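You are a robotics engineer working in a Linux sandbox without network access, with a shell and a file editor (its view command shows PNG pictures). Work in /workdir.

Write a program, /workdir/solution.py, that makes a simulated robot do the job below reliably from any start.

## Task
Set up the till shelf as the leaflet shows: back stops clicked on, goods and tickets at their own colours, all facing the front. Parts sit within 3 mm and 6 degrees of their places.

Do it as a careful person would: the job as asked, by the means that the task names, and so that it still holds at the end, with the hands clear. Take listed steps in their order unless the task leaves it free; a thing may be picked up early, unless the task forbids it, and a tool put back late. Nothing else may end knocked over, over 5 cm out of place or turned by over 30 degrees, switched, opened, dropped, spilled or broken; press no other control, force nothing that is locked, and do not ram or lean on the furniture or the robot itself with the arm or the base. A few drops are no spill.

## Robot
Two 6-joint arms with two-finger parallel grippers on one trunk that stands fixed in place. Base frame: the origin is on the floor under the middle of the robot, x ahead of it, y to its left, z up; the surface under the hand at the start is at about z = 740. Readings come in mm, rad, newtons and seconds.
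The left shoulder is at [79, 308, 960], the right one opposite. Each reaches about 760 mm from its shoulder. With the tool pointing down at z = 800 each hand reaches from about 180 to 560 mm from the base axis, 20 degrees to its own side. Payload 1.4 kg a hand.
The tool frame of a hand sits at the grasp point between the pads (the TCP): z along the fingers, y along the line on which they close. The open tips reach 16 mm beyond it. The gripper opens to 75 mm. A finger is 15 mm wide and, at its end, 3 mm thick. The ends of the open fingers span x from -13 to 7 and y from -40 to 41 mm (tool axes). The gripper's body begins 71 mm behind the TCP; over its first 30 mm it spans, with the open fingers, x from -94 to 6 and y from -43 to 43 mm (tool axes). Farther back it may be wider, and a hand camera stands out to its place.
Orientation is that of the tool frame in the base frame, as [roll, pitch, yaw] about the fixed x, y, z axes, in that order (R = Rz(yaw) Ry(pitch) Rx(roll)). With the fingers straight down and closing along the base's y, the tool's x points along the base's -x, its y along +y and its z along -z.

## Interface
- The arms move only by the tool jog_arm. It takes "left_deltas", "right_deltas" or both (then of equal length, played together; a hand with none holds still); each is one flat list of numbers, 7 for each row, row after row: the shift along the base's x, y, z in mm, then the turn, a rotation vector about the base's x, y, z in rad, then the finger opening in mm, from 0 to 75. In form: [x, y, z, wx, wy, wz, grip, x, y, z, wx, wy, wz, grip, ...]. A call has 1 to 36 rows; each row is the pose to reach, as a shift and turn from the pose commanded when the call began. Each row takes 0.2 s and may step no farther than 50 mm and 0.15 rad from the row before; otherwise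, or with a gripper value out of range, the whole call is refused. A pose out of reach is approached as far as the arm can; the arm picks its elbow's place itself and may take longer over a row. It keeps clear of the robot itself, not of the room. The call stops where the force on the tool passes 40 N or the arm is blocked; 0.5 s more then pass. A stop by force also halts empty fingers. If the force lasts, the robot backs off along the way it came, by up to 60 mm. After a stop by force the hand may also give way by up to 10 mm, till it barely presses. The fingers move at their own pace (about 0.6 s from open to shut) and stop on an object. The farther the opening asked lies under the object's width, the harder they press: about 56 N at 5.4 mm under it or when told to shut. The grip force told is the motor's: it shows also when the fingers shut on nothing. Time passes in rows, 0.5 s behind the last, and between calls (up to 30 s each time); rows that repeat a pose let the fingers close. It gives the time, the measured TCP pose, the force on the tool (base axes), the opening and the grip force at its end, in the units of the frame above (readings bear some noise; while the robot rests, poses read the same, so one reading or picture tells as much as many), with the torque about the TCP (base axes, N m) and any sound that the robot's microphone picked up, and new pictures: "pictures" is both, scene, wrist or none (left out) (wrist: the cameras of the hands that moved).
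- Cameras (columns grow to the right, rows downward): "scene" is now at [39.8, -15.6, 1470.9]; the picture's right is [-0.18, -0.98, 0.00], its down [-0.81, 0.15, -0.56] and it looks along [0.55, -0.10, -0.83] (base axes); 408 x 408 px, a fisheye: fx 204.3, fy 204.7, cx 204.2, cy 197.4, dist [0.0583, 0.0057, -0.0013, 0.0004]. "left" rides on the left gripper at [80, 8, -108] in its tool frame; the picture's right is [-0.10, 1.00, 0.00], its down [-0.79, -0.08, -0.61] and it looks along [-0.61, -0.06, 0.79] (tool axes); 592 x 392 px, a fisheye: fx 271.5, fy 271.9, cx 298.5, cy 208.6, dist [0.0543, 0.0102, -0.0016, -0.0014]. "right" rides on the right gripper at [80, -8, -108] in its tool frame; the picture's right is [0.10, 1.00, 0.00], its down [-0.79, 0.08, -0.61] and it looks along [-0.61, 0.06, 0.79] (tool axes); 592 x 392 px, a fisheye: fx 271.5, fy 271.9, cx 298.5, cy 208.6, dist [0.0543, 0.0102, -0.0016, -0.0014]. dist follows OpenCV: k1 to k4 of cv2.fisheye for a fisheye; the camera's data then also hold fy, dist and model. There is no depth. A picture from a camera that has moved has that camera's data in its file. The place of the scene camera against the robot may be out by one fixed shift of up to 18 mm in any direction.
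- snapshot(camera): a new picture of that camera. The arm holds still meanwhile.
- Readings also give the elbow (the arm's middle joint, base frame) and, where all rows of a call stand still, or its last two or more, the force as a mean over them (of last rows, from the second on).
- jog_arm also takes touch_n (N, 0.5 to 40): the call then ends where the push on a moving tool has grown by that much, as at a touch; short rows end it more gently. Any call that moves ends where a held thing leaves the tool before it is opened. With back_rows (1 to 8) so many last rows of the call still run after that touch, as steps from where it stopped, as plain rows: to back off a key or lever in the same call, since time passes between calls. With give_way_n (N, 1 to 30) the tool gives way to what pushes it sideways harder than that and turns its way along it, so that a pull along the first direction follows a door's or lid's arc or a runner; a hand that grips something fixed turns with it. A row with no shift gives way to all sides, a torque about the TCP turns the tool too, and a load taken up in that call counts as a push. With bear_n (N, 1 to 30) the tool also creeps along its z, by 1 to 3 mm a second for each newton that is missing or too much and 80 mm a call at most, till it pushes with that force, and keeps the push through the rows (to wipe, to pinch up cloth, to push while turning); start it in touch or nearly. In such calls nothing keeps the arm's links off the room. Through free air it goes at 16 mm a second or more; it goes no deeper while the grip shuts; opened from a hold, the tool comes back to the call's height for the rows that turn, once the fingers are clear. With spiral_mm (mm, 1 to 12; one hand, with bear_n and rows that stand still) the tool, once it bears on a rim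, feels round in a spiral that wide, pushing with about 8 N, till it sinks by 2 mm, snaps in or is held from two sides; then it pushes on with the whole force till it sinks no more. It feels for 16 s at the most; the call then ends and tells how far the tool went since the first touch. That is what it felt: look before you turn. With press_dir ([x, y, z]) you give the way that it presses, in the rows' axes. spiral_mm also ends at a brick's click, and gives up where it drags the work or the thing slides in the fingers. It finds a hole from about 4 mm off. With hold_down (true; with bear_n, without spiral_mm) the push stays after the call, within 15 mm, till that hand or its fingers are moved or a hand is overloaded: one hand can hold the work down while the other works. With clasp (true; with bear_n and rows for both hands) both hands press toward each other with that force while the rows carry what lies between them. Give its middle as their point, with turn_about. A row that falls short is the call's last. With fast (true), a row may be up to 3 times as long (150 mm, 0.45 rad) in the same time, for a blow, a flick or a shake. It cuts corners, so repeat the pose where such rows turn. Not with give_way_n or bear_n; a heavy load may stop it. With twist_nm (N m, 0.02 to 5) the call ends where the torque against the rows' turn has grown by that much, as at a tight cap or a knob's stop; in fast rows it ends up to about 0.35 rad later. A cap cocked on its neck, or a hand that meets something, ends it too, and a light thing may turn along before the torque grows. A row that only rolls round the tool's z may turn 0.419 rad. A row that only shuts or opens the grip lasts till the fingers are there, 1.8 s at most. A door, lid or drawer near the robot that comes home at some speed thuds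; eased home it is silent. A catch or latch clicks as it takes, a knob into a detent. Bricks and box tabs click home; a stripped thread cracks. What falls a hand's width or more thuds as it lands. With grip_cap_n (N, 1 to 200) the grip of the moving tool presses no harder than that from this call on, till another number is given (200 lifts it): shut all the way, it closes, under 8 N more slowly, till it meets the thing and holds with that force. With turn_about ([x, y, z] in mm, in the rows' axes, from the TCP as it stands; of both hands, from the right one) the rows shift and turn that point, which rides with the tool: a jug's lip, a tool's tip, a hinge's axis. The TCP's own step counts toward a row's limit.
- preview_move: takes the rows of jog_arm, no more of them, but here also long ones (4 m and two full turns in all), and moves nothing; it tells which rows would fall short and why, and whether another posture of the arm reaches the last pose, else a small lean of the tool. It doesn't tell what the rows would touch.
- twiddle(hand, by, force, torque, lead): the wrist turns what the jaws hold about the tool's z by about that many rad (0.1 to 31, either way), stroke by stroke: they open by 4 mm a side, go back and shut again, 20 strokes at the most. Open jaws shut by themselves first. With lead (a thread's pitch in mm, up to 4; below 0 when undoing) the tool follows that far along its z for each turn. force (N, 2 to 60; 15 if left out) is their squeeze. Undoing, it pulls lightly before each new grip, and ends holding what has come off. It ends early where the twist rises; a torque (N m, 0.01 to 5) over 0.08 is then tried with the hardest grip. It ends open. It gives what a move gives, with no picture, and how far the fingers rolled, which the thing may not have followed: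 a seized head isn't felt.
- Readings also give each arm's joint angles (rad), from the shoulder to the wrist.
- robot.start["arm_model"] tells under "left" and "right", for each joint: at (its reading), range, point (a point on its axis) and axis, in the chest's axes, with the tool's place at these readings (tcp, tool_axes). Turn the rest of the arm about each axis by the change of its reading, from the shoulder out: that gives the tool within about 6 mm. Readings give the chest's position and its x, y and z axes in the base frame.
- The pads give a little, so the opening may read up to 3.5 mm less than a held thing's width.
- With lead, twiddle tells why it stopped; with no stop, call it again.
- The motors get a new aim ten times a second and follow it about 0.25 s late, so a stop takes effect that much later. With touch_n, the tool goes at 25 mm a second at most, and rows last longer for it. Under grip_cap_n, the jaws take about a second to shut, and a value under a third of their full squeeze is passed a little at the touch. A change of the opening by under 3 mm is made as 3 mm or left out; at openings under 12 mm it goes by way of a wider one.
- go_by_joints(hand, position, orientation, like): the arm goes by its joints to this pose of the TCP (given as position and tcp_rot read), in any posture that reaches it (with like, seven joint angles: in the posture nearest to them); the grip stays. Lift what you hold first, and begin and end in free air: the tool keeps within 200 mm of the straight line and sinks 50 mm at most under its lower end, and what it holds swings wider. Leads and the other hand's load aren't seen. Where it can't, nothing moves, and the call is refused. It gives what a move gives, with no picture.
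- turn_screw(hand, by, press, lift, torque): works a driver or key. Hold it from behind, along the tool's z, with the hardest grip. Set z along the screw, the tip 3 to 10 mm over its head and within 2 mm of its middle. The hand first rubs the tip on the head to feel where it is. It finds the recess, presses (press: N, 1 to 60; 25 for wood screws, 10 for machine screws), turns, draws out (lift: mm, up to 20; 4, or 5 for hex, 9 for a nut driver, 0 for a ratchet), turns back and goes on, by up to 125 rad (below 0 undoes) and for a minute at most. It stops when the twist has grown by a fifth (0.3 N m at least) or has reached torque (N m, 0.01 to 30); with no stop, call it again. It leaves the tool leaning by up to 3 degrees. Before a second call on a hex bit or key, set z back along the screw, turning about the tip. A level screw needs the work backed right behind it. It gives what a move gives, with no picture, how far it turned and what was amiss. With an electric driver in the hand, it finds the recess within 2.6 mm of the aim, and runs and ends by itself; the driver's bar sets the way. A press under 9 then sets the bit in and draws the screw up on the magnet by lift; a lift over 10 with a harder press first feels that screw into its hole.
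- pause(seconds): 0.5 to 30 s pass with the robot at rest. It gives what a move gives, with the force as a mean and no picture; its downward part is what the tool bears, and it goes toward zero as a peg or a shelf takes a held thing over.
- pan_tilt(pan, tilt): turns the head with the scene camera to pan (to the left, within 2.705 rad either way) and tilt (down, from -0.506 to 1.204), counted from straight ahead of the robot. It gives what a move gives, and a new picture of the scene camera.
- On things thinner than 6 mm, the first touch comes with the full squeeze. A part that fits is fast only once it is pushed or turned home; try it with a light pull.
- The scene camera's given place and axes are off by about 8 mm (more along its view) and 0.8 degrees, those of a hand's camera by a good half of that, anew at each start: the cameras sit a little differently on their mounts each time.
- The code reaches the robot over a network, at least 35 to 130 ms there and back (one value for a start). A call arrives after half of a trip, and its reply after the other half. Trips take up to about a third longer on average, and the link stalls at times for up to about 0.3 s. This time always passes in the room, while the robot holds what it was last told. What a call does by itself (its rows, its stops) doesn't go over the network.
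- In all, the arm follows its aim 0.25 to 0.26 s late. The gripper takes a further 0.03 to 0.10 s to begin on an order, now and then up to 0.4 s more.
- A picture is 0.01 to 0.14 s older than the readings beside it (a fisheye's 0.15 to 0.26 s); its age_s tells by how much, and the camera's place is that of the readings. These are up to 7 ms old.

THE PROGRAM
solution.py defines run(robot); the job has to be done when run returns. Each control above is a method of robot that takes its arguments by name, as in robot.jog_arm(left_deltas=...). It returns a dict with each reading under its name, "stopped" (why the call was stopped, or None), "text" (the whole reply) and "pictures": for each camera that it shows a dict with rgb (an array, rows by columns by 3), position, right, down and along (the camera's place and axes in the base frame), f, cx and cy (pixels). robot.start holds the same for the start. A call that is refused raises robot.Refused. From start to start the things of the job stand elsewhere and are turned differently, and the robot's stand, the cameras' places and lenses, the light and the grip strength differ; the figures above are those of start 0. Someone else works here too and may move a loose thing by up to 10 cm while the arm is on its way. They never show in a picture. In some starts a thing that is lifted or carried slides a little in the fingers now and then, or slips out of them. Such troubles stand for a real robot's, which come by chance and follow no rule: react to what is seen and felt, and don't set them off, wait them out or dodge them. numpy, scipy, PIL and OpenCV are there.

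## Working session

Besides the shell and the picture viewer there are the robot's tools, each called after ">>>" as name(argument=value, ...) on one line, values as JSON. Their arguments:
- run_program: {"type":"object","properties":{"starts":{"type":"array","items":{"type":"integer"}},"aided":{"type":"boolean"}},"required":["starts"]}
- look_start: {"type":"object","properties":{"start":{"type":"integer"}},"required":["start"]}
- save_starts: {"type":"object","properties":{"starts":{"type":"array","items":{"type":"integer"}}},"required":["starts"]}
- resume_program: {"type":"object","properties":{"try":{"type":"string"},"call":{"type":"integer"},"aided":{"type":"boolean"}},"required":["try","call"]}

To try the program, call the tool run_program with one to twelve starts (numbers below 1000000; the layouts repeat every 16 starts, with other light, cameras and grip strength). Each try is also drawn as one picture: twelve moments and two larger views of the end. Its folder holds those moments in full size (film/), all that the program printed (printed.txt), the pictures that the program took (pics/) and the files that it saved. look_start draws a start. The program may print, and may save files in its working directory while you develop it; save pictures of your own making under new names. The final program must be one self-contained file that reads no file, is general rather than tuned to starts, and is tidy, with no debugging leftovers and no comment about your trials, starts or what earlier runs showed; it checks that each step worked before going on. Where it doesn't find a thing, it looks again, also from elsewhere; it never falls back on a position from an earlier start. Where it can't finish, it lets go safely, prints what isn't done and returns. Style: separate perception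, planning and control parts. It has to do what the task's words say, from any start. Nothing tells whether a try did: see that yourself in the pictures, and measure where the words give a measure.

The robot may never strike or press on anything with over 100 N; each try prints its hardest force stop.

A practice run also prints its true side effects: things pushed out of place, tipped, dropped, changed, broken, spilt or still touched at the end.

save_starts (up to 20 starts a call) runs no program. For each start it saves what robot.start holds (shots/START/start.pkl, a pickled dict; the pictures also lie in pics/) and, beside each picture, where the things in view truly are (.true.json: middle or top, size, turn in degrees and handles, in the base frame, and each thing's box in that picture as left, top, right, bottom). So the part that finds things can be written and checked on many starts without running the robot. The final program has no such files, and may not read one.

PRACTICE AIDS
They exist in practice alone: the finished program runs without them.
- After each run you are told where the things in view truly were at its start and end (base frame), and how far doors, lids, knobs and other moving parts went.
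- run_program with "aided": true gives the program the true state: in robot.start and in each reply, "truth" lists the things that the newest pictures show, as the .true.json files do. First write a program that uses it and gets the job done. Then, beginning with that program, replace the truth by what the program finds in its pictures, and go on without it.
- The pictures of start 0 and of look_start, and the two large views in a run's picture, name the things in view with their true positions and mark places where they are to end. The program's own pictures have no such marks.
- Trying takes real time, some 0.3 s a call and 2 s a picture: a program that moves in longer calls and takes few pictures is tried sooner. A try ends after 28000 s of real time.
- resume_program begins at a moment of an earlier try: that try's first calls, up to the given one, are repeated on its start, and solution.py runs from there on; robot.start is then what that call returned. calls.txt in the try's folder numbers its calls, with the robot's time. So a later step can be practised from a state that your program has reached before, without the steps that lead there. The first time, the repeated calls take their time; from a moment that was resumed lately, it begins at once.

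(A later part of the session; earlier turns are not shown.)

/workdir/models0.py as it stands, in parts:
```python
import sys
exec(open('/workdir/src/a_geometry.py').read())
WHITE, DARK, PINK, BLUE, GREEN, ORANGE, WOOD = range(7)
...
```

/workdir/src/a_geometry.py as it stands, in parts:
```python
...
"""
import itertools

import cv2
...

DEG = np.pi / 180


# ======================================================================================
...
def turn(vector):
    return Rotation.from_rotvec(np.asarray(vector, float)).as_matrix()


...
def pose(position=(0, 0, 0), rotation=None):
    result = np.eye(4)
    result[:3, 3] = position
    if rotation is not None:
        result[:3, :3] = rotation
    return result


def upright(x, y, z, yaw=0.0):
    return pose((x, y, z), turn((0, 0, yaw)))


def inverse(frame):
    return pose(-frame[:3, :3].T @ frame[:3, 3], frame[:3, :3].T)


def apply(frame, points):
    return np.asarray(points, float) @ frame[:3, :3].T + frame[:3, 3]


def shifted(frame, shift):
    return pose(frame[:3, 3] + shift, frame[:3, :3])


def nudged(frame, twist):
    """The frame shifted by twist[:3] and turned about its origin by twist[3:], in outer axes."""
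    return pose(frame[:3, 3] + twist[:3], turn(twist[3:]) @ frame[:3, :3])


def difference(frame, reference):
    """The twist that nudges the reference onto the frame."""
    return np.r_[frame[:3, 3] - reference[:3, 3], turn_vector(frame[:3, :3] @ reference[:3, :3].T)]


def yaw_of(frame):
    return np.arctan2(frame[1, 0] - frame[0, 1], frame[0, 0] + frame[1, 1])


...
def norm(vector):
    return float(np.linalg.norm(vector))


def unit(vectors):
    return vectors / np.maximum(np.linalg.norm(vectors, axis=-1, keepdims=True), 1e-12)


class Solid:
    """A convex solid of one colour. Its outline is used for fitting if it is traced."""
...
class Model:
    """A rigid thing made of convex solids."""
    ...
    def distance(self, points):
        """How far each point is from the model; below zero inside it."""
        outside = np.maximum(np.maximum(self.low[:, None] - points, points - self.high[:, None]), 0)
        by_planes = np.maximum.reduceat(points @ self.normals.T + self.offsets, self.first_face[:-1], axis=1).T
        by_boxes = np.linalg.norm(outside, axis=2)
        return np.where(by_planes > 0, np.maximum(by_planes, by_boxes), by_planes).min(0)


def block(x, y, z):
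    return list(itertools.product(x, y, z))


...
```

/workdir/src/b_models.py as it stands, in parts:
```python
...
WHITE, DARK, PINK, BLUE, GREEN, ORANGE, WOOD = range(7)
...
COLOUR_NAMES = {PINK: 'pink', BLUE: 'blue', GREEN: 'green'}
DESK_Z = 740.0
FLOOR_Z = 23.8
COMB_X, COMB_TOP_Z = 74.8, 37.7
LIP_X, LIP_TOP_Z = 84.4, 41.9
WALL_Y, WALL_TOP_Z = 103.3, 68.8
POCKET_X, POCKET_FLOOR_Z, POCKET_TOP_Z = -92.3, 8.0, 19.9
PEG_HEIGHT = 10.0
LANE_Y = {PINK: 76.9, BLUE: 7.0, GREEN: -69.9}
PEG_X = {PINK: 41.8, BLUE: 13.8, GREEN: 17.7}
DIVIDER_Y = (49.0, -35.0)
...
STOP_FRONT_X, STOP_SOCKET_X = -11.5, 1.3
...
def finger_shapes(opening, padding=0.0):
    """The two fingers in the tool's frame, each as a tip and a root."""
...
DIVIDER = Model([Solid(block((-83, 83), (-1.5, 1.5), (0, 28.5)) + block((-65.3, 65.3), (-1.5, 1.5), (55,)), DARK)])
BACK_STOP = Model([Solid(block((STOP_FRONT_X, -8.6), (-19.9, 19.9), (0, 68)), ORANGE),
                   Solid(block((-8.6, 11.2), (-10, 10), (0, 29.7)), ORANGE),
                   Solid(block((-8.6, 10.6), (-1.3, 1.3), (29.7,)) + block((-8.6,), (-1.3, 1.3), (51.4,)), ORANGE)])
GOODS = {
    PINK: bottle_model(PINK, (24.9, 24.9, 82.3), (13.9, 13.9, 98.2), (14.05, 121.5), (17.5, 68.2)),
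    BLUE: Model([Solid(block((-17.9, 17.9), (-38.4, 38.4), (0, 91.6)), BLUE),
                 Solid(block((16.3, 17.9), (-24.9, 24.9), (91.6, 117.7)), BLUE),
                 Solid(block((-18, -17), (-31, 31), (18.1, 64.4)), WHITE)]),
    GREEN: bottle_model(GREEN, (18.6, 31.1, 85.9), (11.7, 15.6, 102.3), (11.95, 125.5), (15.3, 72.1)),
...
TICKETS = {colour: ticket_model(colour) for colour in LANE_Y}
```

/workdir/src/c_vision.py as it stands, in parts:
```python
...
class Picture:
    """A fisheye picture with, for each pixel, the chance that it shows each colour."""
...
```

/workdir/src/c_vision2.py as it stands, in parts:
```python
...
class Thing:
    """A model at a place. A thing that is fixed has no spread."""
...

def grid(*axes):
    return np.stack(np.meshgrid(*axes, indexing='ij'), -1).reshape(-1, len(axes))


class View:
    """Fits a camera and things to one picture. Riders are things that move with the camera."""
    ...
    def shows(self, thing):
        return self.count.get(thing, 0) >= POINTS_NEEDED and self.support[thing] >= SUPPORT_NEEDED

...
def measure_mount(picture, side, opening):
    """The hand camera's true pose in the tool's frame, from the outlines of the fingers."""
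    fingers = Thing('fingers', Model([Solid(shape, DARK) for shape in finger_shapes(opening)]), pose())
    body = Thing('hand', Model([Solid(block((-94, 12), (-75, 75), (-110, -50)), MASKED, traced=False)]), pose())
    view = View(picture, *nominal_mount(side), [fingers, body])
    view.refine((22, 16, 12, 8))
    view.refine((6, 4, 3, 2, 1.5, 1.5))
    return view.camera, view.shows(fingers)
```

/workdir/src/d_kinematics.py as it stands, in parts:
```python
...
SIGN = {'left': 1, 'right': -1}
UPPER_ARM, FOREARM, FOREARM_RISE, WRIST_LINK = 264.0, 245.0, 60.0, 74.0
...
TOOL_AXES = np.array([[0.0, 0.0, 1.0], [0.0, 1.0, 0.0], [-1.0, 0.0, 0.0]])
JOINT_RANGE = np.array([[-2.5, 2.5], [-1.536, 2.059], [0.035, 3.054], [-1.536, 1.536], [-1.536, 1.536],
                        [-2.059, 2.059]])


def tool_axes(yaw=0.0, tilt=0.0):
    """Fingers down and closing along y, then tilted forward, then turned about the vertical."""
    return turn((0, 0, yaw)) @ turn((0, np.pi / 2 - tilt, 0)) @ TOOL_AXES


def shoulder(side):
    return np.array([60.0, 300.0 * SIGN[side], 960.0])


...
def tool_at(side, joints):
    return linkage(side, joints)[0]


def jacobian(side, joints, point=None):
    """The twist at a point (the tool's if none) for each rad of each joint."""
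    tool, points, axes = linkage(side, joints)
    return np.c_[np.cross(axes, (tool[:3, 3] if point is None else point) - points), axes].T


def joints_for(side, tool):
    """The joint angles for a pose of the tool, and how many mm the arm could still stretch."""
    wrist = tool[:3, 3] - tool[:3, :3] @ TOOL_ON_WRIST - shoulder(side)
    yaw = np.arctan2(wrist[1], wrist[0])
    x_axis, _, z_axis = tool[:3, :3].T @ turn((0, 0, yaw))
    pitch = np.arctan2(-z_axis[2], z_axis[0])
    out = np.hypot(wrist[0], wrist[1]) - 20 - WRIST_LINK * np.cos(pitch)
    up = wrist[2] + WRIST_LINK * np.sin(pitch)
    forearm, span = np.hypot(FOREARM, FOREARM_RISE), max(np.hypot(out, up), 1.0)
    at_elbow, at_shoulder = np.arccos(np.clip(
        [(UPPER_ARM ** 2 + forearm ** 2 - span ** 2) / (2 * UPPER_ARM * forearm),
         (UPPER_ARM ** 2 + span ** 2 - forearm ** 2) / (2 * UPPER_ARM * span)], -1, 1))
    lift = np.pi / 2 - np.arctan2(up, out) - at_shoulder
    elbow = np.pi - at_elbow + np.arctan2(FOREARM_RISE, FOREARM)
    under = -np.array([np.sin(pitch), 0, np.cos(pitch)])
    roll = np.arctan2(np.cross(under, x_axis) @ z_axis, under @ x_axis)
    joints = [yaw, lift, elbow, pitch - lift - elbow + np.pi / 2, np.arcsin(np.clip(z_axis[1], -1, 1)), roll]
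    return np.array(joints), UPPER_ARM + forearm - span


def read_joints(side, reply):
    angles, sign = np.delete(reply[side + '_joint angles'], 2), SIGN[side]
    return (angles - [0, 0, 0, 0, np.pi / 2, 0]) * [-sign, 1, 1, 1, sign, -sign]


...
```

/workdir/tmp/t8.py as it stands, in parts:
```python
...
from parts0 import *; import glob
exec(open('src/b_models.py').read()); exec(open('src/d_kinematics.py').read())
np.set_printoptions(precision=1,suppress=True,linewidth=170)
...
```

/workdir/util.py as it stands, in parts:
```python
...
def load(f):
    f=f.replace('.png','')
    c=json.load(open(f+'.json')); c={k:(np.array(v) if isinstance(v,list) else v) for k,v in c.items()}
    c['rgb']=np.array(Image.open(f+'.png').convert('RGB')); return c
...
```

View /workdir/tmp/a.png

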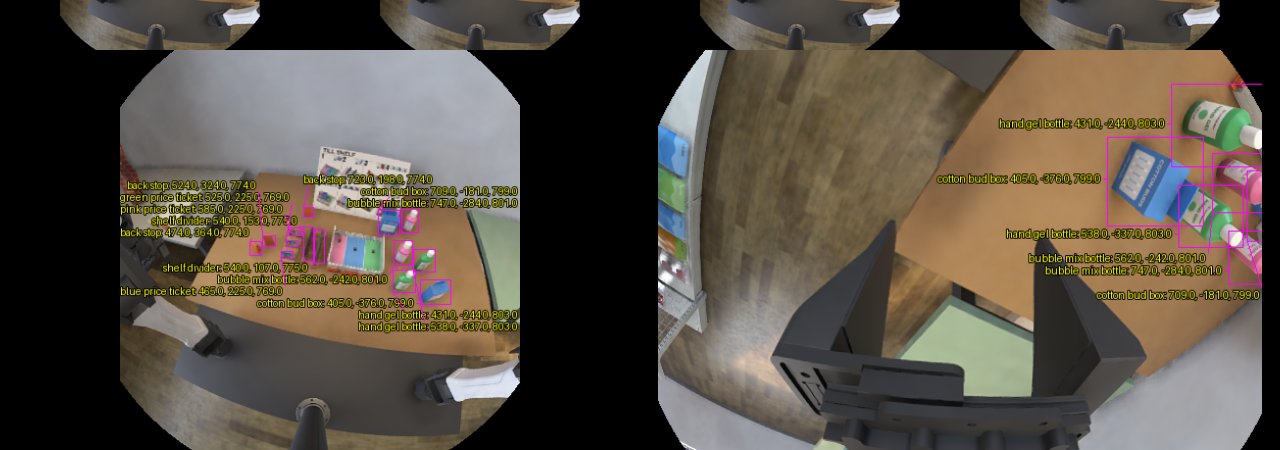

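```bash
cd /workdir && python - <<'EOF'
p='src/d_kinematics.py'; s=open(p).read()
s=s.replace('''JOINT_RANGE = np.array([[-2.5, 2.5], [-1.536, 2.059], [0.035, 3.054], [-1.536, 1.536], [-1.536, 1.536],
                        [-2.059, 2.059]])
''','''JOINT_LOW = np.array([-2.0, -1.43, 0.5, -1.43, -1.43, -1.95])
JOINT_HIGH = np.array([2.0, 1.95, 2.95, 1.43, 1.43, 1.95])
LONGEST_SPAN = 505.0
''')
s=s.replace('''    """The joint angles for a pose of the tool, and how many mm the arm could still stretch."""''',
'''    """The joint angles for a pose of the tool, or the nearest ones, and the reach to spare in mm."""''')
s=s.replace('''    forearm, span = np.hypot(FOREARM, FOREARM_RISE), max(np.hypot(out, up), 1.0)
''','''    forearm, span = np.hypot(FOREARM, FOREARM_RISE), np.clip(np.hypot(out, up), 1.0, longest)
''')
s=s.replace("def joints_for(side, tool):","def joints_for(side, tool, longest=LONGEST_SPAN):")
s=s.replace('''    joints = [yaw, lift, elbow, pitch - lift - elbow + np.pi / 2, np.arcsin(np.clip(z_axis[1], -1, 1)), roll]
    return np.array(joints), UPPER_ARM + forearm - span
''','''    joints = np.array([yaw, lift, elbow, pitch - lift - elbow + np.pi / 2, np.arcsin(np.clip(z_axis[1], -1, 1)), roll])
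    return joints, min(longest - np.hypot(out, up), 200 * np.minimum(joints - JOINT_LOW, JOINT_HIGH - joints).min())
''')
s=s[:s.index('def read_joints')]+'''class ArmModel:
    """Where an arm truly is. A Kalman filter learns the errors of its six joints and of its base from pictures."""

    def __init__(self, side, mount):
        self.side, self.mount = side, mount
        self.errors = np.zeros(9)
        self.doubt = np.diag([0.015, 0.015, 0.015, 0.025, 0.025, 0.025, 15.0, 15.0, 6.0]) ** 2
        self.calibrated = False

    def tool(self, joints):
        return shifted(tool_at(self.side, joints + self.errors[:6]), self.errors[6:])

    def reach(self, tool):
        """The joint readings that bring the tool to a pose, or near to it, and the reach to spare."""
        joints, spare = joints_for(self.side, shifted(tool, -self.errors[6:]))
        return np.clip(joints, JOINT_LOW, JOINT_HIGH) - self.errors[:6], spare

    def exactly(self, tool):
        """The same for a pose that may lie a little beyond the planned reach."""
        return joints_for(self.side, shifted(tool, -self.errors[6:]), LONGEST_SPAN + 6)[0] - self.errors[:6]

    def rates(self, joints, point):
        return jacobian(self.side, joints + self.errors[:6], point - self.errors[6:])

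    def camera(self, joints):
        """The hand camera's pose, its doubt, and its rates by the errors."""
        camera = self.tool(joints) @ self.mount
        rates = np.c_[self.rates(joints, camera[:3, 3]), np.eye(6, 3)]
        return camera, rates @ self.doubt @ rates.T + np.diag([0.1] * 3 + [3e-4] * 3) ** 2, rates

    def wander(self, change):
        """The errors drift as the posture changes."""
        self.doubt[np.diag_indices(6)] += 0.009 ** 2 * (np.abs(change) + 0.3 * np.abs(change).max()) + 0.001 ** 2

    def learn(self, joints, view):
        _, doubt, rates = self.camera(joints)
        gain = self.doubt @ rates.T @ np.linalg.inv(doubt)
        for _ in range(3):
            self.errors += gain @ difference(view.camera, self.tool(joints) @ self.mount)
        self.doubt -= gain @ (doubt - view.doubt_left) @ gain.T
'''
open(p,'w').write(s)

p='src/a_geometry.py'; s=open(p).read()
s=s.replace('''DEG = np.pi / 180
''','''DEG = np.pi / 180
UP = np.array([0.0, 0.0, 1.0])
''')
s=s.replace('''def yaw_of(frame):''','''def distance_between(frame, reference):
    """The way from one pose to another in mm, where a turn counts as its arc at 300 mm."""
    twist = difference(frame, reference)
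    return max(norm(twist[:3]), 300 * norm(twist[3:]))


def yaw_of(frame):''')
s=s.replace('''def block(x, y, z):''','''def skin(model, spacing=7.0):
    """Points along all edges of a model, as balls without a radius."""
    points = np.vstack([np.linspace(a, b, int(norm(b - a) / spacing) + 2)
                        for solid in model.solids for a, b in solid.points[solid.edges[:, :2]]])
    points = points[np.unique(np.rint(1.5 * points / spacing), axis=0, return_index=True)[1]]
    return np.c_[points, np.zeros(len(points))]


def grid(*axes):
    return np.stack(np.meshgrid(*axes, indexing='ij'), -1).reshape(-1, len(axes))


def block(x, y, z):''')
s=s.replace("import itertools\n","import functools\nimport itertools\n")
open(p,'w').write(s)
p='src/c_vision2.py'; s=open(p).read()
s=s.replace('''def grid(*axes):
    return np.stack(np.meshgrid(*axes, indexing='ij'), -1).reshape(-1, len(axes))


''','')
s=s.replace("    return view.camera, view.shows(fingers)","    return view.camera")
open(p,'w').write(s)
EOF
cat > src/b_models2.py <<'EOF'
# ======================================================================================
# The leaflet: what goes where, in which order, and how each part is handled
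# ======================================================================================

class Kind:
    """A kind of part. The fingers hold it at one point and close along its y."""

    def __init__(self, name, model, hold, width, opening, release, weight=0.0, yaws=(0,), tilts=(10, 56)):
        self.name, self.model, self.skin = name, model, skin(model)
        self.hold, self.width, self.opening, self.release = np.array(hold, float), width, opening, release
        self.weight, self.yaws, self.tilts = weight, np.array(yaws) * DEG, np.arange(*tilts, 5) * DEG


CAP_YAWS = (0, -12, 12, -24, 24, -36, 36)
DIVIDER_KIND = Kind('divider', DIVIDER, (-25, 0, 47), 3.0, 26, 18, 0.25)
STOP_KIND = Kind('back stop', BACK_STOP, (-10, 0, 64), 39.8, 62, 46, 0.15)
GOODS_KINDS = {
    BLUE: Kind('blue box', GOODS[BLUE], (17.1, 0, 113), 49.8, 72, 62, 0.3),
    GREEN: Kind('green bottle', GOODS[GREEN], (0, 0, 121), 23.9, 54, 40, 1.0, CAP_YAWS),
    PINK: Kind('pink bottle', GOODS[PINK], (0, 0, 116), 28.1, 58, 44, 1.0, CAP_YAWS),
}
TICKET_KINDS = {colour: Kind(COLOUR_NAMES[colour] + ' ticket', TICKETS[colour], (-9, 0, 45.5), 48.0, 66, 58,
                             tilts=(35, 56)) for colour in (BLUE, GREEN, PINK)}


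class Gate:
    """A narrow spot on a part's way down: its offset from the place, and the leeway in x, y, roll, pitch and yaw."""

    def __init__(self, offset, leeway):
        self.offset, self.leeway = np.array(offset, float), np.array(leeway) * [1, 1, DEG, DEG, DEG]


class Goal:
    """A place for a part, with the offset from which it is lowered through its gates and the push that seats it."""

    def __init__(self, name, kind, place, hover, gates, push=3.0, clicks=False):
        self.name, self.kind, self.place, self.hover = name, kind, place, np.array(hover, float)
        self.gates, self.push, self.clicks = gates, push, clicks
        self.part = None

    def at(self, offset):
        return self.place @ pose(offset)


def goods_goal(shelf, colour, row):
    """Two goods share the room between the back stop and the comb evenly."""
    kind, depth = GOODS_KINDS[colour], 2 * GOODS[colour].high[0, 0]
    back = PEG_X[colour] - STOP_SOCKET_X + STOP_FRONT_X
    gap = (back + COMB_X - 2 * depth) / 3
    x = back - gap - depth / 2 - (row == 'front') * (gap + depth)
    outward = {PINK: 1, BLUE: 0, GREEN: -1}[colour]
    gates = [Gate((-5, 2 * outward, 55), (2.5, 1.5 if outward else 0.9, 1.2, 2, 2.5 if outward else 1.5))]
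    if outward:
        gates.append(Gate((-4, -0.7 * outward, WALL_TOP_Z - FLOOR_Z), (2.5, 0.8, 1.2, 2, 2.5)))
    if row == 'front':
        gates.append(Gate((0.7, 0, COMB_TOP_Z - FLOOR_Z), (1.0, 2, 1.5, 1, 2.5)))
    gates.append(Gate((0, 0, 0), (0.9, 1.5, 1.5, 1, 2.5)))
    return Goal(f'{row} {kind.name}', kind, shelf @ pose((x, LANE_Y[colour], FLOOR_Z)), (-16, 7 * outward, 76), gates)


def leaflet(shelf):
    """The goals in the order of the leaflet's steps."""
    goals = [Goal(f'{side} divider', DIVIDER_KIND, shelf @ pose((0, y, FLOOR_Z)), (0, 0, 34),
                  [Gate((0, 0, LIP_TOP_Z - FLOOR_Z), (0.7, 0.8, 1.2, 0.8, 0.5))], 4.0)
             for side, y in (('right', DIVIDER_Y[1]), ('left', DIVIDER_Y[0]))]
    goals += [Goal(f'back stop of the {COLOUR_NAMES[colour]} lane', STOP_KIND,
                   shelf @ pose((PEG_X[colour] - STOP_SOCKET_X, LANE_Y[colour], FLOOR_Z)), (0, 0, 68),
                   [Gate((0, 0, PEG_HEIGHT), (0.6, 0.6, 1.2, 1.2, 1.5))], clicks=True)
              for colour in (GREEN, BLUE, PINK)]
    goals += [goods_goal(shelf, colour, row) for row in ('rear', 'front') for colour in GOODS_KINDS]
    goals += [Goal(kind.name, kind, shelf @ pose((POCKET_X, LANE_Y[colour], POCKET_FLOOR_Z)), (-8, 0, 28),
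                   [Gate((0, 0, POCKET_TOP_Z - POCKET_FLOOR_Z), (0.8, 0.7, 1.2, 2, 1.2))], 2.0)
              for colour, kind in TICKET_KINDS.items()]
    return goals


def resting_goal(kind, x, y, yaw):
    """A spot on the desk where a part is set down to be taken anew."""
    return Goal('desk', kind, upright(x, y, DESK_Z, yaw), (0, 0, 22), [Gate((0, 0, 0), (6, 6, 1.2, 1.2, 6))], 2.0)
EOF
cat > src/e_planning.py <<'EOF'
# ======================================================================================
# Planning: grasps and routes
# ======================================================================================

STAND = Model([Solid(block((-150, 178), (-480, 480), (DESK_Z, 905)), DARK)])
HAND_BALLS = np.vstack([np.c_[grid([-78, -44, -10], [-31, 0, 31], [-87]), np.full(9, 19)],
                        [(-44, 0, -125, 38), (-44, 0, -166, 44), (15, 0, -120, 16), (45, 0, -120, 18),
                         (80, 0, -108, 26), (92, 0, -124, 26)]])
STANDOFF, LIFT, TRAVEL_MARGIN = 62.0, 30.0, 18.0
PARKED = {side: joints_for(side, pose((110, 510 * sign, 1030), tool_axes(76 * DEG * sign)))[0]
          for side, sign in SIGN.items()}


@functools.lru_cache(maxsize=None)
def hand_balls(opening):
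    """The hand as balls (x, y, z, radius) in the tool's frame."""
    return np.vstack([skin(Model([Solid(shape, DARK) for shape in finger_shapes(opening)])), HAND_BALLS])


def loaded_balls(kind, grip):
    return np.vstack([hand_balls(kind.width), np.c_[apply(grip, kind.skin[:, :3]), kind.skin[:, 3]]])


class Room:
    """The desk, the robot's stand and the things on the desk, as obstacles."""

    def __init__(self, things, arm):
        self.obstacles = [(thing.model, inverse(thing.place)) for thing in things]
        self.obstacles.append((STAND, pose(-arm.errors[6:])))

    def clearance(self, tools, balls):
        """For each pose of the tool, the least gap around the balls, up to 30 mm."""
        tools = np.array(tools)
        centres = balls[:, :3] @ tools[:, :3, :3].transpose(0, 2, 1) + tools[:, None, :3, 3]
        radii = np.broadcast_to(balls[:, 3], centres.shape[:2])
        gaps = np.minimum(centres[..., 2] - DESK_Z - radii, 30)
        corners = block(*np.c_[centres.min((0, 1)) - 75, centres.max((0, 1)) + 75])
        for model, to_model in self.obstacles:
            low, high, around = model.low.min(0), model.high.max(0), apply(to_model, corners)
            if np.all(around.min(0) < high) and np.all(around.max(0) > low):
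                local = apply(to_model, centres)
                boxed = np.linalg.norm(np.maximum(np.maximum(low - local, local - high), 0), axis=2) - radii
                near = boxed <= np.maximum(gaps.min(1, keepdims=True), 0)
                if near.any():
                    gaps[near] = np.minimum(gaps[near], model.distance(local[near]) - radii[near])
        return gaps.min(1)


def tightness(gap):
    return np.inf if gap < 1.0 else max(10 - gap, 0) ** 2 / 4


def way_out(arm, room, tool, opening):
    """The cost and the end of the best straight way on which the open hand leaves a pose, or comes to it."""
    best = np.inf, None
    for preference, share in enumerate((0.65, 1.0, 0.2)):
        back = unit((1 - share) * UP - share * tool[:3, 2])
        tools = [shifted(tool, back * length) for length in np.linspace(0, STANDOFF, 6)]
        if arm.reach(tools[-1])[1] >= 0:
            gaps = room.clearance(tools, hand_balls(opening))
            cost = tightness(gaps.min()) + tightness(gaps[2:].min() - 1) + preference
            if cost < best[0]:
                best = cost, tools[-1]
            if cost < preference + 1:
                break
    return best


class Transfer:
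    """One way to bring a part to a goal: the arm, the tool's pose on the part, and where it comes from."""

    def __init__(self, arm, part, goal, grasp, standoff, cost):
        self.arm, self.part, self.goal, self.grasp, self.standoff, self.cost = arm, part, goal, grasp, standoff, cost


def plan_direct(arm, things, part, goal):
    """The best transfer by this arm with one grasp, or None."""
    kind, best = part.kind, None
    others = [thing for thing in things if thing is not part]
    before, after = Room(things, arm), Room(others + [Thing(kind.name, kind.model, goal.place)], arm)
    options = []
    for yaw, tilt in itertools.product(kind.yaws, kind.tilts):
        grasp = pose(kind.hold, tool_axes(yaw, tilt))
        ends = [part.place @ grasp, shifted(part.place @ grasp, LIFT * UP), goal.place @ grasp,
                goal.at(goal.hover) @ grasp]
        spare = min(arm.reach(tool)[1] for tool in ends)
        if spare >= 0 and not (goal.clicks and tilt > 46 * DEG):
            cost = (abs(tilt - 22 * DEG) / (5 * DEG) + (max(tilt - 38 * DEG, 0) / (5 * DEG)) ** 2
                    + abs(yaw) / (10 * DEG) + max(25 - spare, 0) ** 2 / 100)
            options.append((cost, grasp))
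    for cost, grasp in sorted(options, key=lambda option: option[0]):
        if best and cost >= best.cost:
            break
        taking, standoff = way_out(arm, before, part.place @ grasp, kind.opening)
        if taking < np.inf:
            cost += taking + way_out(arm, after, goal.place @ grasp, kind.release)[0]
            if cost < (best.cost if best else np.inf):
                best = Transfer(arm, part, goal, grasp, standoff, cost)
    return best


def resting_spots(things, part):
    """Free spots on the near part of the desk, the nearest to the part first."""
    spots = grid(np.arange(330, 500, 40.0), np.arange(-400, 561, 40.0), [DESK_Z + 10])
    for thing in things:
        if thing is not part:
            spots = spots[thing.model.distance(apply(inverse(thing.place), spots)) > part.model.radius + 20]
    return spots[np.argsort(np.linalg.norm(spots - part.place[:3, 3], axis=1)), :2]


def cheapest(transfers):
    return min(filter(None, transfers), key=lambda transfer: transfer.cost, default=None)


def plan_transfer(arms, things, part, goal, favourite=None):
    """A transfer to the goal, or to a spot on the desk from which the goal can be reached, or None."""
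    def best_of(things, part, goal):
        transfers = list(filter(None, (plan_direct(arm, things, part, goal) for arm in arms)))
        for transfer in transfers:
            transfer.cost += 6 * (favourite is not None and transfer.arm is not favourite)
        return cheapest(transfers)

    direct = best_of(things, part, goal)
    if direct:
        return direct
    relays, others = [], [thing for thing in things if thing is not part]
    spots = resting_spots(things, part)
    for spot in spots[np.argsort(np.linalg.norm(spots - (part.place[:2, 3] + goal.place[:2, 3]) / 2, axis=1))]:
        rest = resting_goal(part.kind, *spot, yaw_of(goal.place))
        rested = Part(part.kind, rest.place, None)
        second = best_of(others + [rested], rested, goal)
        first = second and best_of(things, part, rest)
        if first:
            first.cost += second.cost + 40
            relays.append(first)
            if len(relays) == 6:
                break
    return cheapest(relays)


def sampled(arm, vias, spacing=14.0):
    """Poses of the tool along straight lines in joint space, and the way gone up to each."""
    tools = [arm.tool(vias[0])]
    for start, end in zip(vias, vias[1:]):
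        count = int(max(distance_between(arm.tool(end), tools[-1]), 250 * np.abs(end - start).max()) / spacing) + 1
        tools += [arm.tool(joints) for joints in np.linspace(start, end, count + 1)[1:]]
    return tools, np.r_[0, np.cumsum(np.linalg.norm(np.diff(np.array(tools)[:, :3, 3], axis=0), axis=1))]


def plan_route(arm, room, start, end, balls):
    """The vias in joint space of a short route that keeps clear of all things, or None."""
    first, last = arm.tool(start), arm.tool(end)
    first_gap, last_gap = room.clearance([first, last], balls)

    def shortfall(vias):
        tools, gone = sampled(arm, [start] + vias + [end])
        needed = np.minimum(first_gap - 1 + 0.25 * np.maximum(gone - 25, 0),
                            last_gap - 1 + 0.25 * np.maximum(gone[-1] - gone - 25, 0))
        return max((np.minimum(needed, TRAVEL_MARGIN) - room.clearance(tools, balls)).max(), 0)

    def raised(tool, rise, back=0.0):
        inward = unit((shoulder(arm.side) - tool[:3, 3]) * [1, 1, 0])
        return [arm.reach(shifted(tool, rise * UP + back * inward))[0]] if rise or back else []

    def length(vias):
        return np.linalg.norm(np.diff([arm.tool(joints)[:3, 3] for joints in [start] + vias + [end]], axis=0),
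                              axis=1).sum() + 25 * len(vias)

    lowest = min((tool[2, :3] @ balls[:, :3].T + tool[2, 3] - balls[:, 3]).min() for tool in (first, last))
    routes = [[]]
    for height in min(first[2, 3], last[2, 3]) - lowest + DESK_Z + np.array([70, 110, 150, 185, 230]):
        rises = [max(height - tool[2, 3], 0) for tool in (first, last)]
        for out, into in itertools.product((0, 1, 2), repeat=2):
            routes.append(raised(first, rises[0] * (out > 0), 70 * (out == 2))
                          + raised(last, rises[1] * (into > 0), 70 * (into == 2)))
    best, best_shortfall = None, np.inf
    for vias in sorted({np.array(vias).tobytes(): vias for vias in routes}.values(), key=length):
        lacking = shortfall(vias)
        if lacking < best_shortfall:
            best, best_shortfall = vias, lacking
        if lacking == 0:
            return vias + [end]
    chance = np.random.default_rng(0)
    best = list(np.linspace(start, end, 5)[1:-1]) if len(best) < 2 else best
    for _ in range(150):
        vias = [np.clip(via + chance.normal(0, chance.choice([0, 0.05, 0.15]), 6), JOINT_LOW + [0, 0, 0.15, 0, 0, 0],
                        JOINT_HIGH) for via in best]
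        lacking = shortfall(vias)
        if lacking < best_shortfall:
            best, best_shortfall = vias, lacking
        if best_shortfall < 1:
            break
    return best + [end] if best_shortfall < 6 else None


def vantage(arm, point, height=225.0, swing=0.0):
    """Joint readings from which the hand camera looks down on a point."""
    away = point - shoulder(arm.side)
    yaw = np.arctan2(away[1], away[0]) + swing
    position = np.r_[point[:2] - 120 * np.array([np.cos(yaw), np.sin(yaw)]), DESK_Z + height]
    return arm.reach(pose(position, tool_axes(yaw, 15 * DEG)))[0]
EOF
cat > src/f_control.py <<'EOF'
# ======================================================================================
# Control: soft joints with friction
# ======================================================================================

STIFFNESS = np.array([80.0, 80.0, 80.0, 10.0, 10.0, 10.0]) * 1000
# By how much a joint's aim leads it: at rest, while it slides, and till a pulse of two rows moves it.
REST_LEAD = np.array([3.0, -4.0, -9.0, 0.0, 4.0, 4.0]) / 1000
SAG = np.array([0.0, -4.0, -9.0, 0.0, 0.0, 0.0]) / 1000
SLIDING_LEAD = np.array([6.5, 24.0, 13.0, 15.0, 13.0, 15.0]) / 1000
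PULSE_LEAD = np.array([9.5, 32.0, 16.0, 13.0, 16.0, 13.0]) / 1000
PULSE_GAIN = np.array([0.6, 0.95, 0.7, 0.5, 0.55, 0.6])
PULSE_SCATTER = np.array([1.9, 5.0, 5.5, 3.8, 1.6, 2.3]) / 1000
JOINTS = np.arange(6)
JOINT_SETS = [list(chosen) for size in range(1, 7) for chosen in itertools.combinations(JOINTS, size)]
# Paces in mm for each row.
TRAVEL_PACE, NEAR_PACE, CREEP_PACE, PACE_CHANGE = 42.0, 16.0, 3.0, 11.0


class Setback(Exception):
    """A step did not work."""


def rows_along(arm, joints, paces):
    """Joint angles for each row along a line through these, speeding up and slowing down gently."""
    tools = [arm.tool(angles) for angles in joints]
    lengths = np.maximum([distance_between(a, b) for a, b in zip(tools, tools[1:])],
                         np.maximum(200 * np.abs(np.diff(joints, axis=0)).max(1), 1e-3))
    marks = np.r_[0, np.cumsum(lengths)]
    gone = np.linspace(0, marks[-1], int(marks[-1] / 2) + 3)
    limit = np.array(paces, float)[np.clip(np.searchsorted(marks, gone) - 1, 0, len(paces) - 1)]
    headings = unit(np.diff(np.array(tools)[:, :3, 3], axis=0))
    straightness = np.r_[-1, np.sum(headings[1:] * headings[:-1], 1), -1]
    for mark, share in zip(marks, (0.5 + straightness / 2) ** 2):
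        corner = np.argmin(np.abs(gone - mark))
        limit[corner] = min(limit[corner], CREEP_PACE + share * TRAVEL_PACE)
    limit = np.sqrt((limit ** 2 + 2 * PACE_CHANGE * np.abs(gone[:, None] - gone)).min(1))
    times = np.r_[0, np.cumsum(2 * np.diff(gone) / (limit[1:] + limit[:-1]))]
    gone = np.interp(np.linspace(0, times[-1], int(np.ceil(times[-1])) + 1), times, gone)
    return np.array([np.interp(gone, marks, column) for column in np.transpose(joints)]).T


class Arm:
    """Moves one arm by aims for its joints that make up for their friction and for the load."""

    def __init__(self, robot, side):
        self.robot, self.side = robot, side
        picture = Picture(robot.start['pictures'][side])
        self.model = ArmModel(side, measure_mount(picture, side, robot.start[side + '_opening']))
        self.sliding_lead = SAG + np.outer([-1, 1], SLIDING_LEAD)
        self.pulse_lead = SAG + np.outer([-1, 1], PULSE_LEAD)
        self.joints = self.command = self.load = self.grip = None
        self.asked_opening, self.weight, self.parked = 75.0, 0.0, False
        self._read(robot.start)

    def _read(self, reply):
        sign = SIGN[self.side]
        self.read_tool = pose(reply[self.side + '_position'],
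                              Rotation.from_euler('xyz', reply[self.side + '_tcp_rot']).as_matrix())
        angles = np.delete(reply[self.side + '_joint angles'], 2) - [0, 0, 0, 0, np.pi / 2, 0]
        joints = (angles * [-sign, 1, 1, 1, sign, -sign] + joints_for(self.side, self.read_tool, np.inf)[0]) / 2
        if self.joints is not None:
            self.model.wander(joints - self.joints)
        self.joints, self.opening, self.text = joints, reply[self.side + '_opening'], reply['text']
        if self.load:
            self.load.place = self.tool() @ self.grip

    def tool(self):
        return self.model.tool(self.joints)

    def balls(self):
        return loaded_balls(self.load.kind, self.grip) if self.load else hand_balls(round(self.asked_opening))

    def picture(self):
        return Picture(self.robot.snapshot(camera=self.side)['pictures'][self.side])

    def jump(self, joints):
        """Lets the robot take the arm to a posture through free air."""
        tool, sign = tool_at(self.side, joints), SIGN[self.side]
        like = np.insert(joints * [-sign, 1, 1, 1, sign, -sign] + [0, 0, 0, 0, np.pi / 2, 0], 2, 0)
        self._read(self.robot.go_by_joints(hand=self.side, position=tool[:3, 3].tolist(), like=like.tolist(),
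                                           orientation=Rotation.from_matrix(tool[:3, :3]).as_euler('xyz').tolist()))
        self.command = tool

    def _send(self, aims, **options):
        self.parked = False
        for first in range(0, len(aims), 36):
            tools = [tool_at(self.side, aim) for aim in aims[first:first + 36]]
            rows = [[*difference(tool, self.command), self.asked_opening] for tool in tools]
            steps = np.diff(np.vstack([np.zeros(7), rows]), axis=0)
            if np.linalg.norm(steps[:, :3], axis=1).max() > 49 or np.linalg.norm(steps[:, 3:6], axis=1).max() > 0.147:
                options['fast'] = True
            reply = self.robot.jog_arm(**{self.side + '_deltas': np.ravel(rows).tolist()}, **options)
            self._read(reply)
            self.command = self.read_tool if reply['stopped'] or 'now the measured' in self.text else tools[-1]
            log('send', self, aims, reply)  # dev
            if reply['stopped']:
                raise Setback(f'the {self.side} arm was stopped: {reply["stopped"]}')

    def _bearing(self, joints, upward):
        """The lead that gives an upward force at the held part."""
        if not upward:
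            return np.zeros(6)
        point = apply(self.model.tool(joints) @ self.grip, self.load.model.centre)
        return upward * self.model.rates(joints, point)[2] / STIFFNESS

    def _rest(self, joints):
        return joints + REST_LEAD + self._bearing(joints, self.weight)

    def follow(self, vias, paces):
        """Goes along straight lines in joint space through the vias."""
        joints = rows_along(self.model, [self.joints] + list(vias), paces)
        aims, heading, held = [], np.zeros(6, int), joints[0]
        for index in range(1, len(joints)):
            ahead = joints[min(index + 1, len(joints) - 1)] - held
            moving = np.abs(ahead) > 0.003
            heading = np.where(moving, np.sign(ahead), heading).astype(int)
            held = np.where(moving, joints[index], held)
            lead = np.where(heading == 0, REST_LEAD, self.sliding_lead[(heading > 0).astype(int), JOINTS])
            aims.append(joints[index] + lead + self._bearing(joints[index], self.weight))
        self._send(aims + [aims[-1], self._rest(joints[-1])])
        log('follow', self, joints, heading)  # dev
        slid = np.abs(joints[-1] - joints[max(len(joints) - 5, 0)]) > 0.015
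        return np.where(slid, heading, 0), joints[-1] - self.joints

    def travel(self, vias):
        """Goes through free air, and learns from how far the joints fell short."""
        heading, short = self.follow(vias, [TRAVEL_PACE] * len(vias))
        self.sliding_lead[(heading > 0).astype(int), JOINTS] += 0.25 * np.clip(short, -0.015, 0.015) * (heading != 0)

    def slide(self, tools, pace=NEAR_PACE):
        """Moves the tool along straight lines through these poses."""
        vias, start = [], self.tool()
        for end in tools:
            shares = np.linspace(0, 1, int(distance_between(end, start) / 12) + 2)[1:]
            vias += [self.model.exactly(nudged(start, share * difference(end, start))) for share in shares]
            start = end
        self.follow(vias, [pace] * len(vias))

    def pulse(self, change, learn=True):
        """Moves joints by small angles with a short push, which their friction makes stick."""
        before, way = self.joints, (change > 0).astype(int)
        lead = np.where(change == 0, REST_LEAD, self.pulse_lead[way, JOINTS] + change / PULSE_GAIN)
        aim = before + lead + self._bearing(before, self.weight)
        self._send([aim, aim, self._rest(before + change)], fast=True)
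        log('pulse', self, change, self.joints - before, lead)  # dev
        if learn:
            short = np.clip((before + change - self.joints) / PULSE_GAIN, -0.01, 0.01)
            self.pulse_lead[way, JOINTS] += 0.3 * short * (change != 0)

    def miss(self, target, point, weights):
        """The weighted twist that is left to bring the tool to the target, at a point that rides with it."""
        twist = difference(target @ pose(point), self.tool() @ pose(point))
        return weights @ twist

    def settle(self, target, point, weights, tries=6, learn=True):
        """Pulses the joints that help most till the weighted miss is under one. Tells whether anything moved."""
        for attempt in range(tries):
            miss = self.miss(target, point, weights)
            log('settle', self, miss)  # dev
            if np.abs(miss).max() < 1:
                return attempt > 0
            rates = weights @ self.model.rates(self.joints, apply(self.tool(), point))
            sway, options = np.sum(rates ** 2, 0), []
            for chosen in JOINT_SETS:
                columns, change = rates[:, chosen], np.zeros(6)
                change[chosen] = np.linalg.solve(columns.T @ columns + np.diag(0.04 * sway[chosen]), columns.T @ miss)
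                scatter = sway[chosen] @ (PULSE_SCATTER[chosen] ** 2 + 0.04 * change[chosen] ** 2)
                options.append((np.sum((miss - rates @ change) ** 2) + 0.5 * scatter, change))
            self.pulse(min(options, key=lambda option: option[0])[1], learn)
        return True

    def plunge_way(self, point):
        """The shift of a point for each mm that the shoulder alone lowers it."""
        rates = self.model.rates(self.joints, point)[:3, 1]
        return rates / -rates[2]

    def plunge(self, point, depth):
        """Lowers a point by the shoulder alone, so that it goes a known way."""
        self.pulse(np.eye(6)[1] * depth / -self.model.rates(self.joints, point)[2, 1], learn=False)

    def press(self, force):
        """Pushes the held part straight down on what it rests on, then eases off. Tells whether it clicked."""
        leads = [self._bearing(self.joints, -part) for part in np.linspace(0, force, int(force / 5) + 2)[1:]]
        friction = np.sign(leads[-1]) * np.minimum(np.abs(leads[-1]) * 3, SLIDING_LEAD)
        leads = leads + [leads[-1]] + leads[-2::-2]
        self.weight = 0.0
        self._send([self.joints + SAG + friction + lead for lead in leads] + [self._rest(self.joints)])
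        clicked = 'click' in self.text
        self.relax()
        return clicked

    def relax(self):
        self._send([self._rest(self.joints)])

    def set_opening(self, opening, **options):
        """Moves the fingers while the arm stays where it is."""
        self.relax()
        self.asked_opening = float(opening)
        rows = [0, 0, 0, 0, 0, 0, self.asked_opening]
        reply = self.robot.jog_arm(**{self.side + '_deltas': rows}, **options)
        self._read(reply)
        log('grip', self, reply)  # dev

    def take(self, part):
        """Closes the fingers on a part, and tells whether they hold it."""
        self.set_opening(0)
        if not part.kind.width - 4.5 < self.opening < part.kind.width + 2 or self.opening < 0.4:
            return False
        hold = inverse(self.tool()) @ part.place @ pose(part.kind.hold)
        hold[1, 3] = 0
        across = hold[:3, 1] if len(part.kind.yaws) == 1 else unit(np.cross(hold[:3, 2], np.cross([0, 1, 0], hold[:3, 2])))
        hold[:3, :3] = turn(np.cross(across, [0, 1, 0])) @ hold[:3, :3]
        self.load, self.grip, self.weight = part, hold @ pose(-part.kind.hold), part.kind.weight
        self.held_opening = self.opening
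        return True

    def holds(self):
        return self.load is not None and self.opening > max(self.held_opening - 2, 0.4)

    def let_go(self, opening):
        self.weight = 0.0
        self.load = None
        self.set_opening(opening)
EOF
```

```text
(no output)
```

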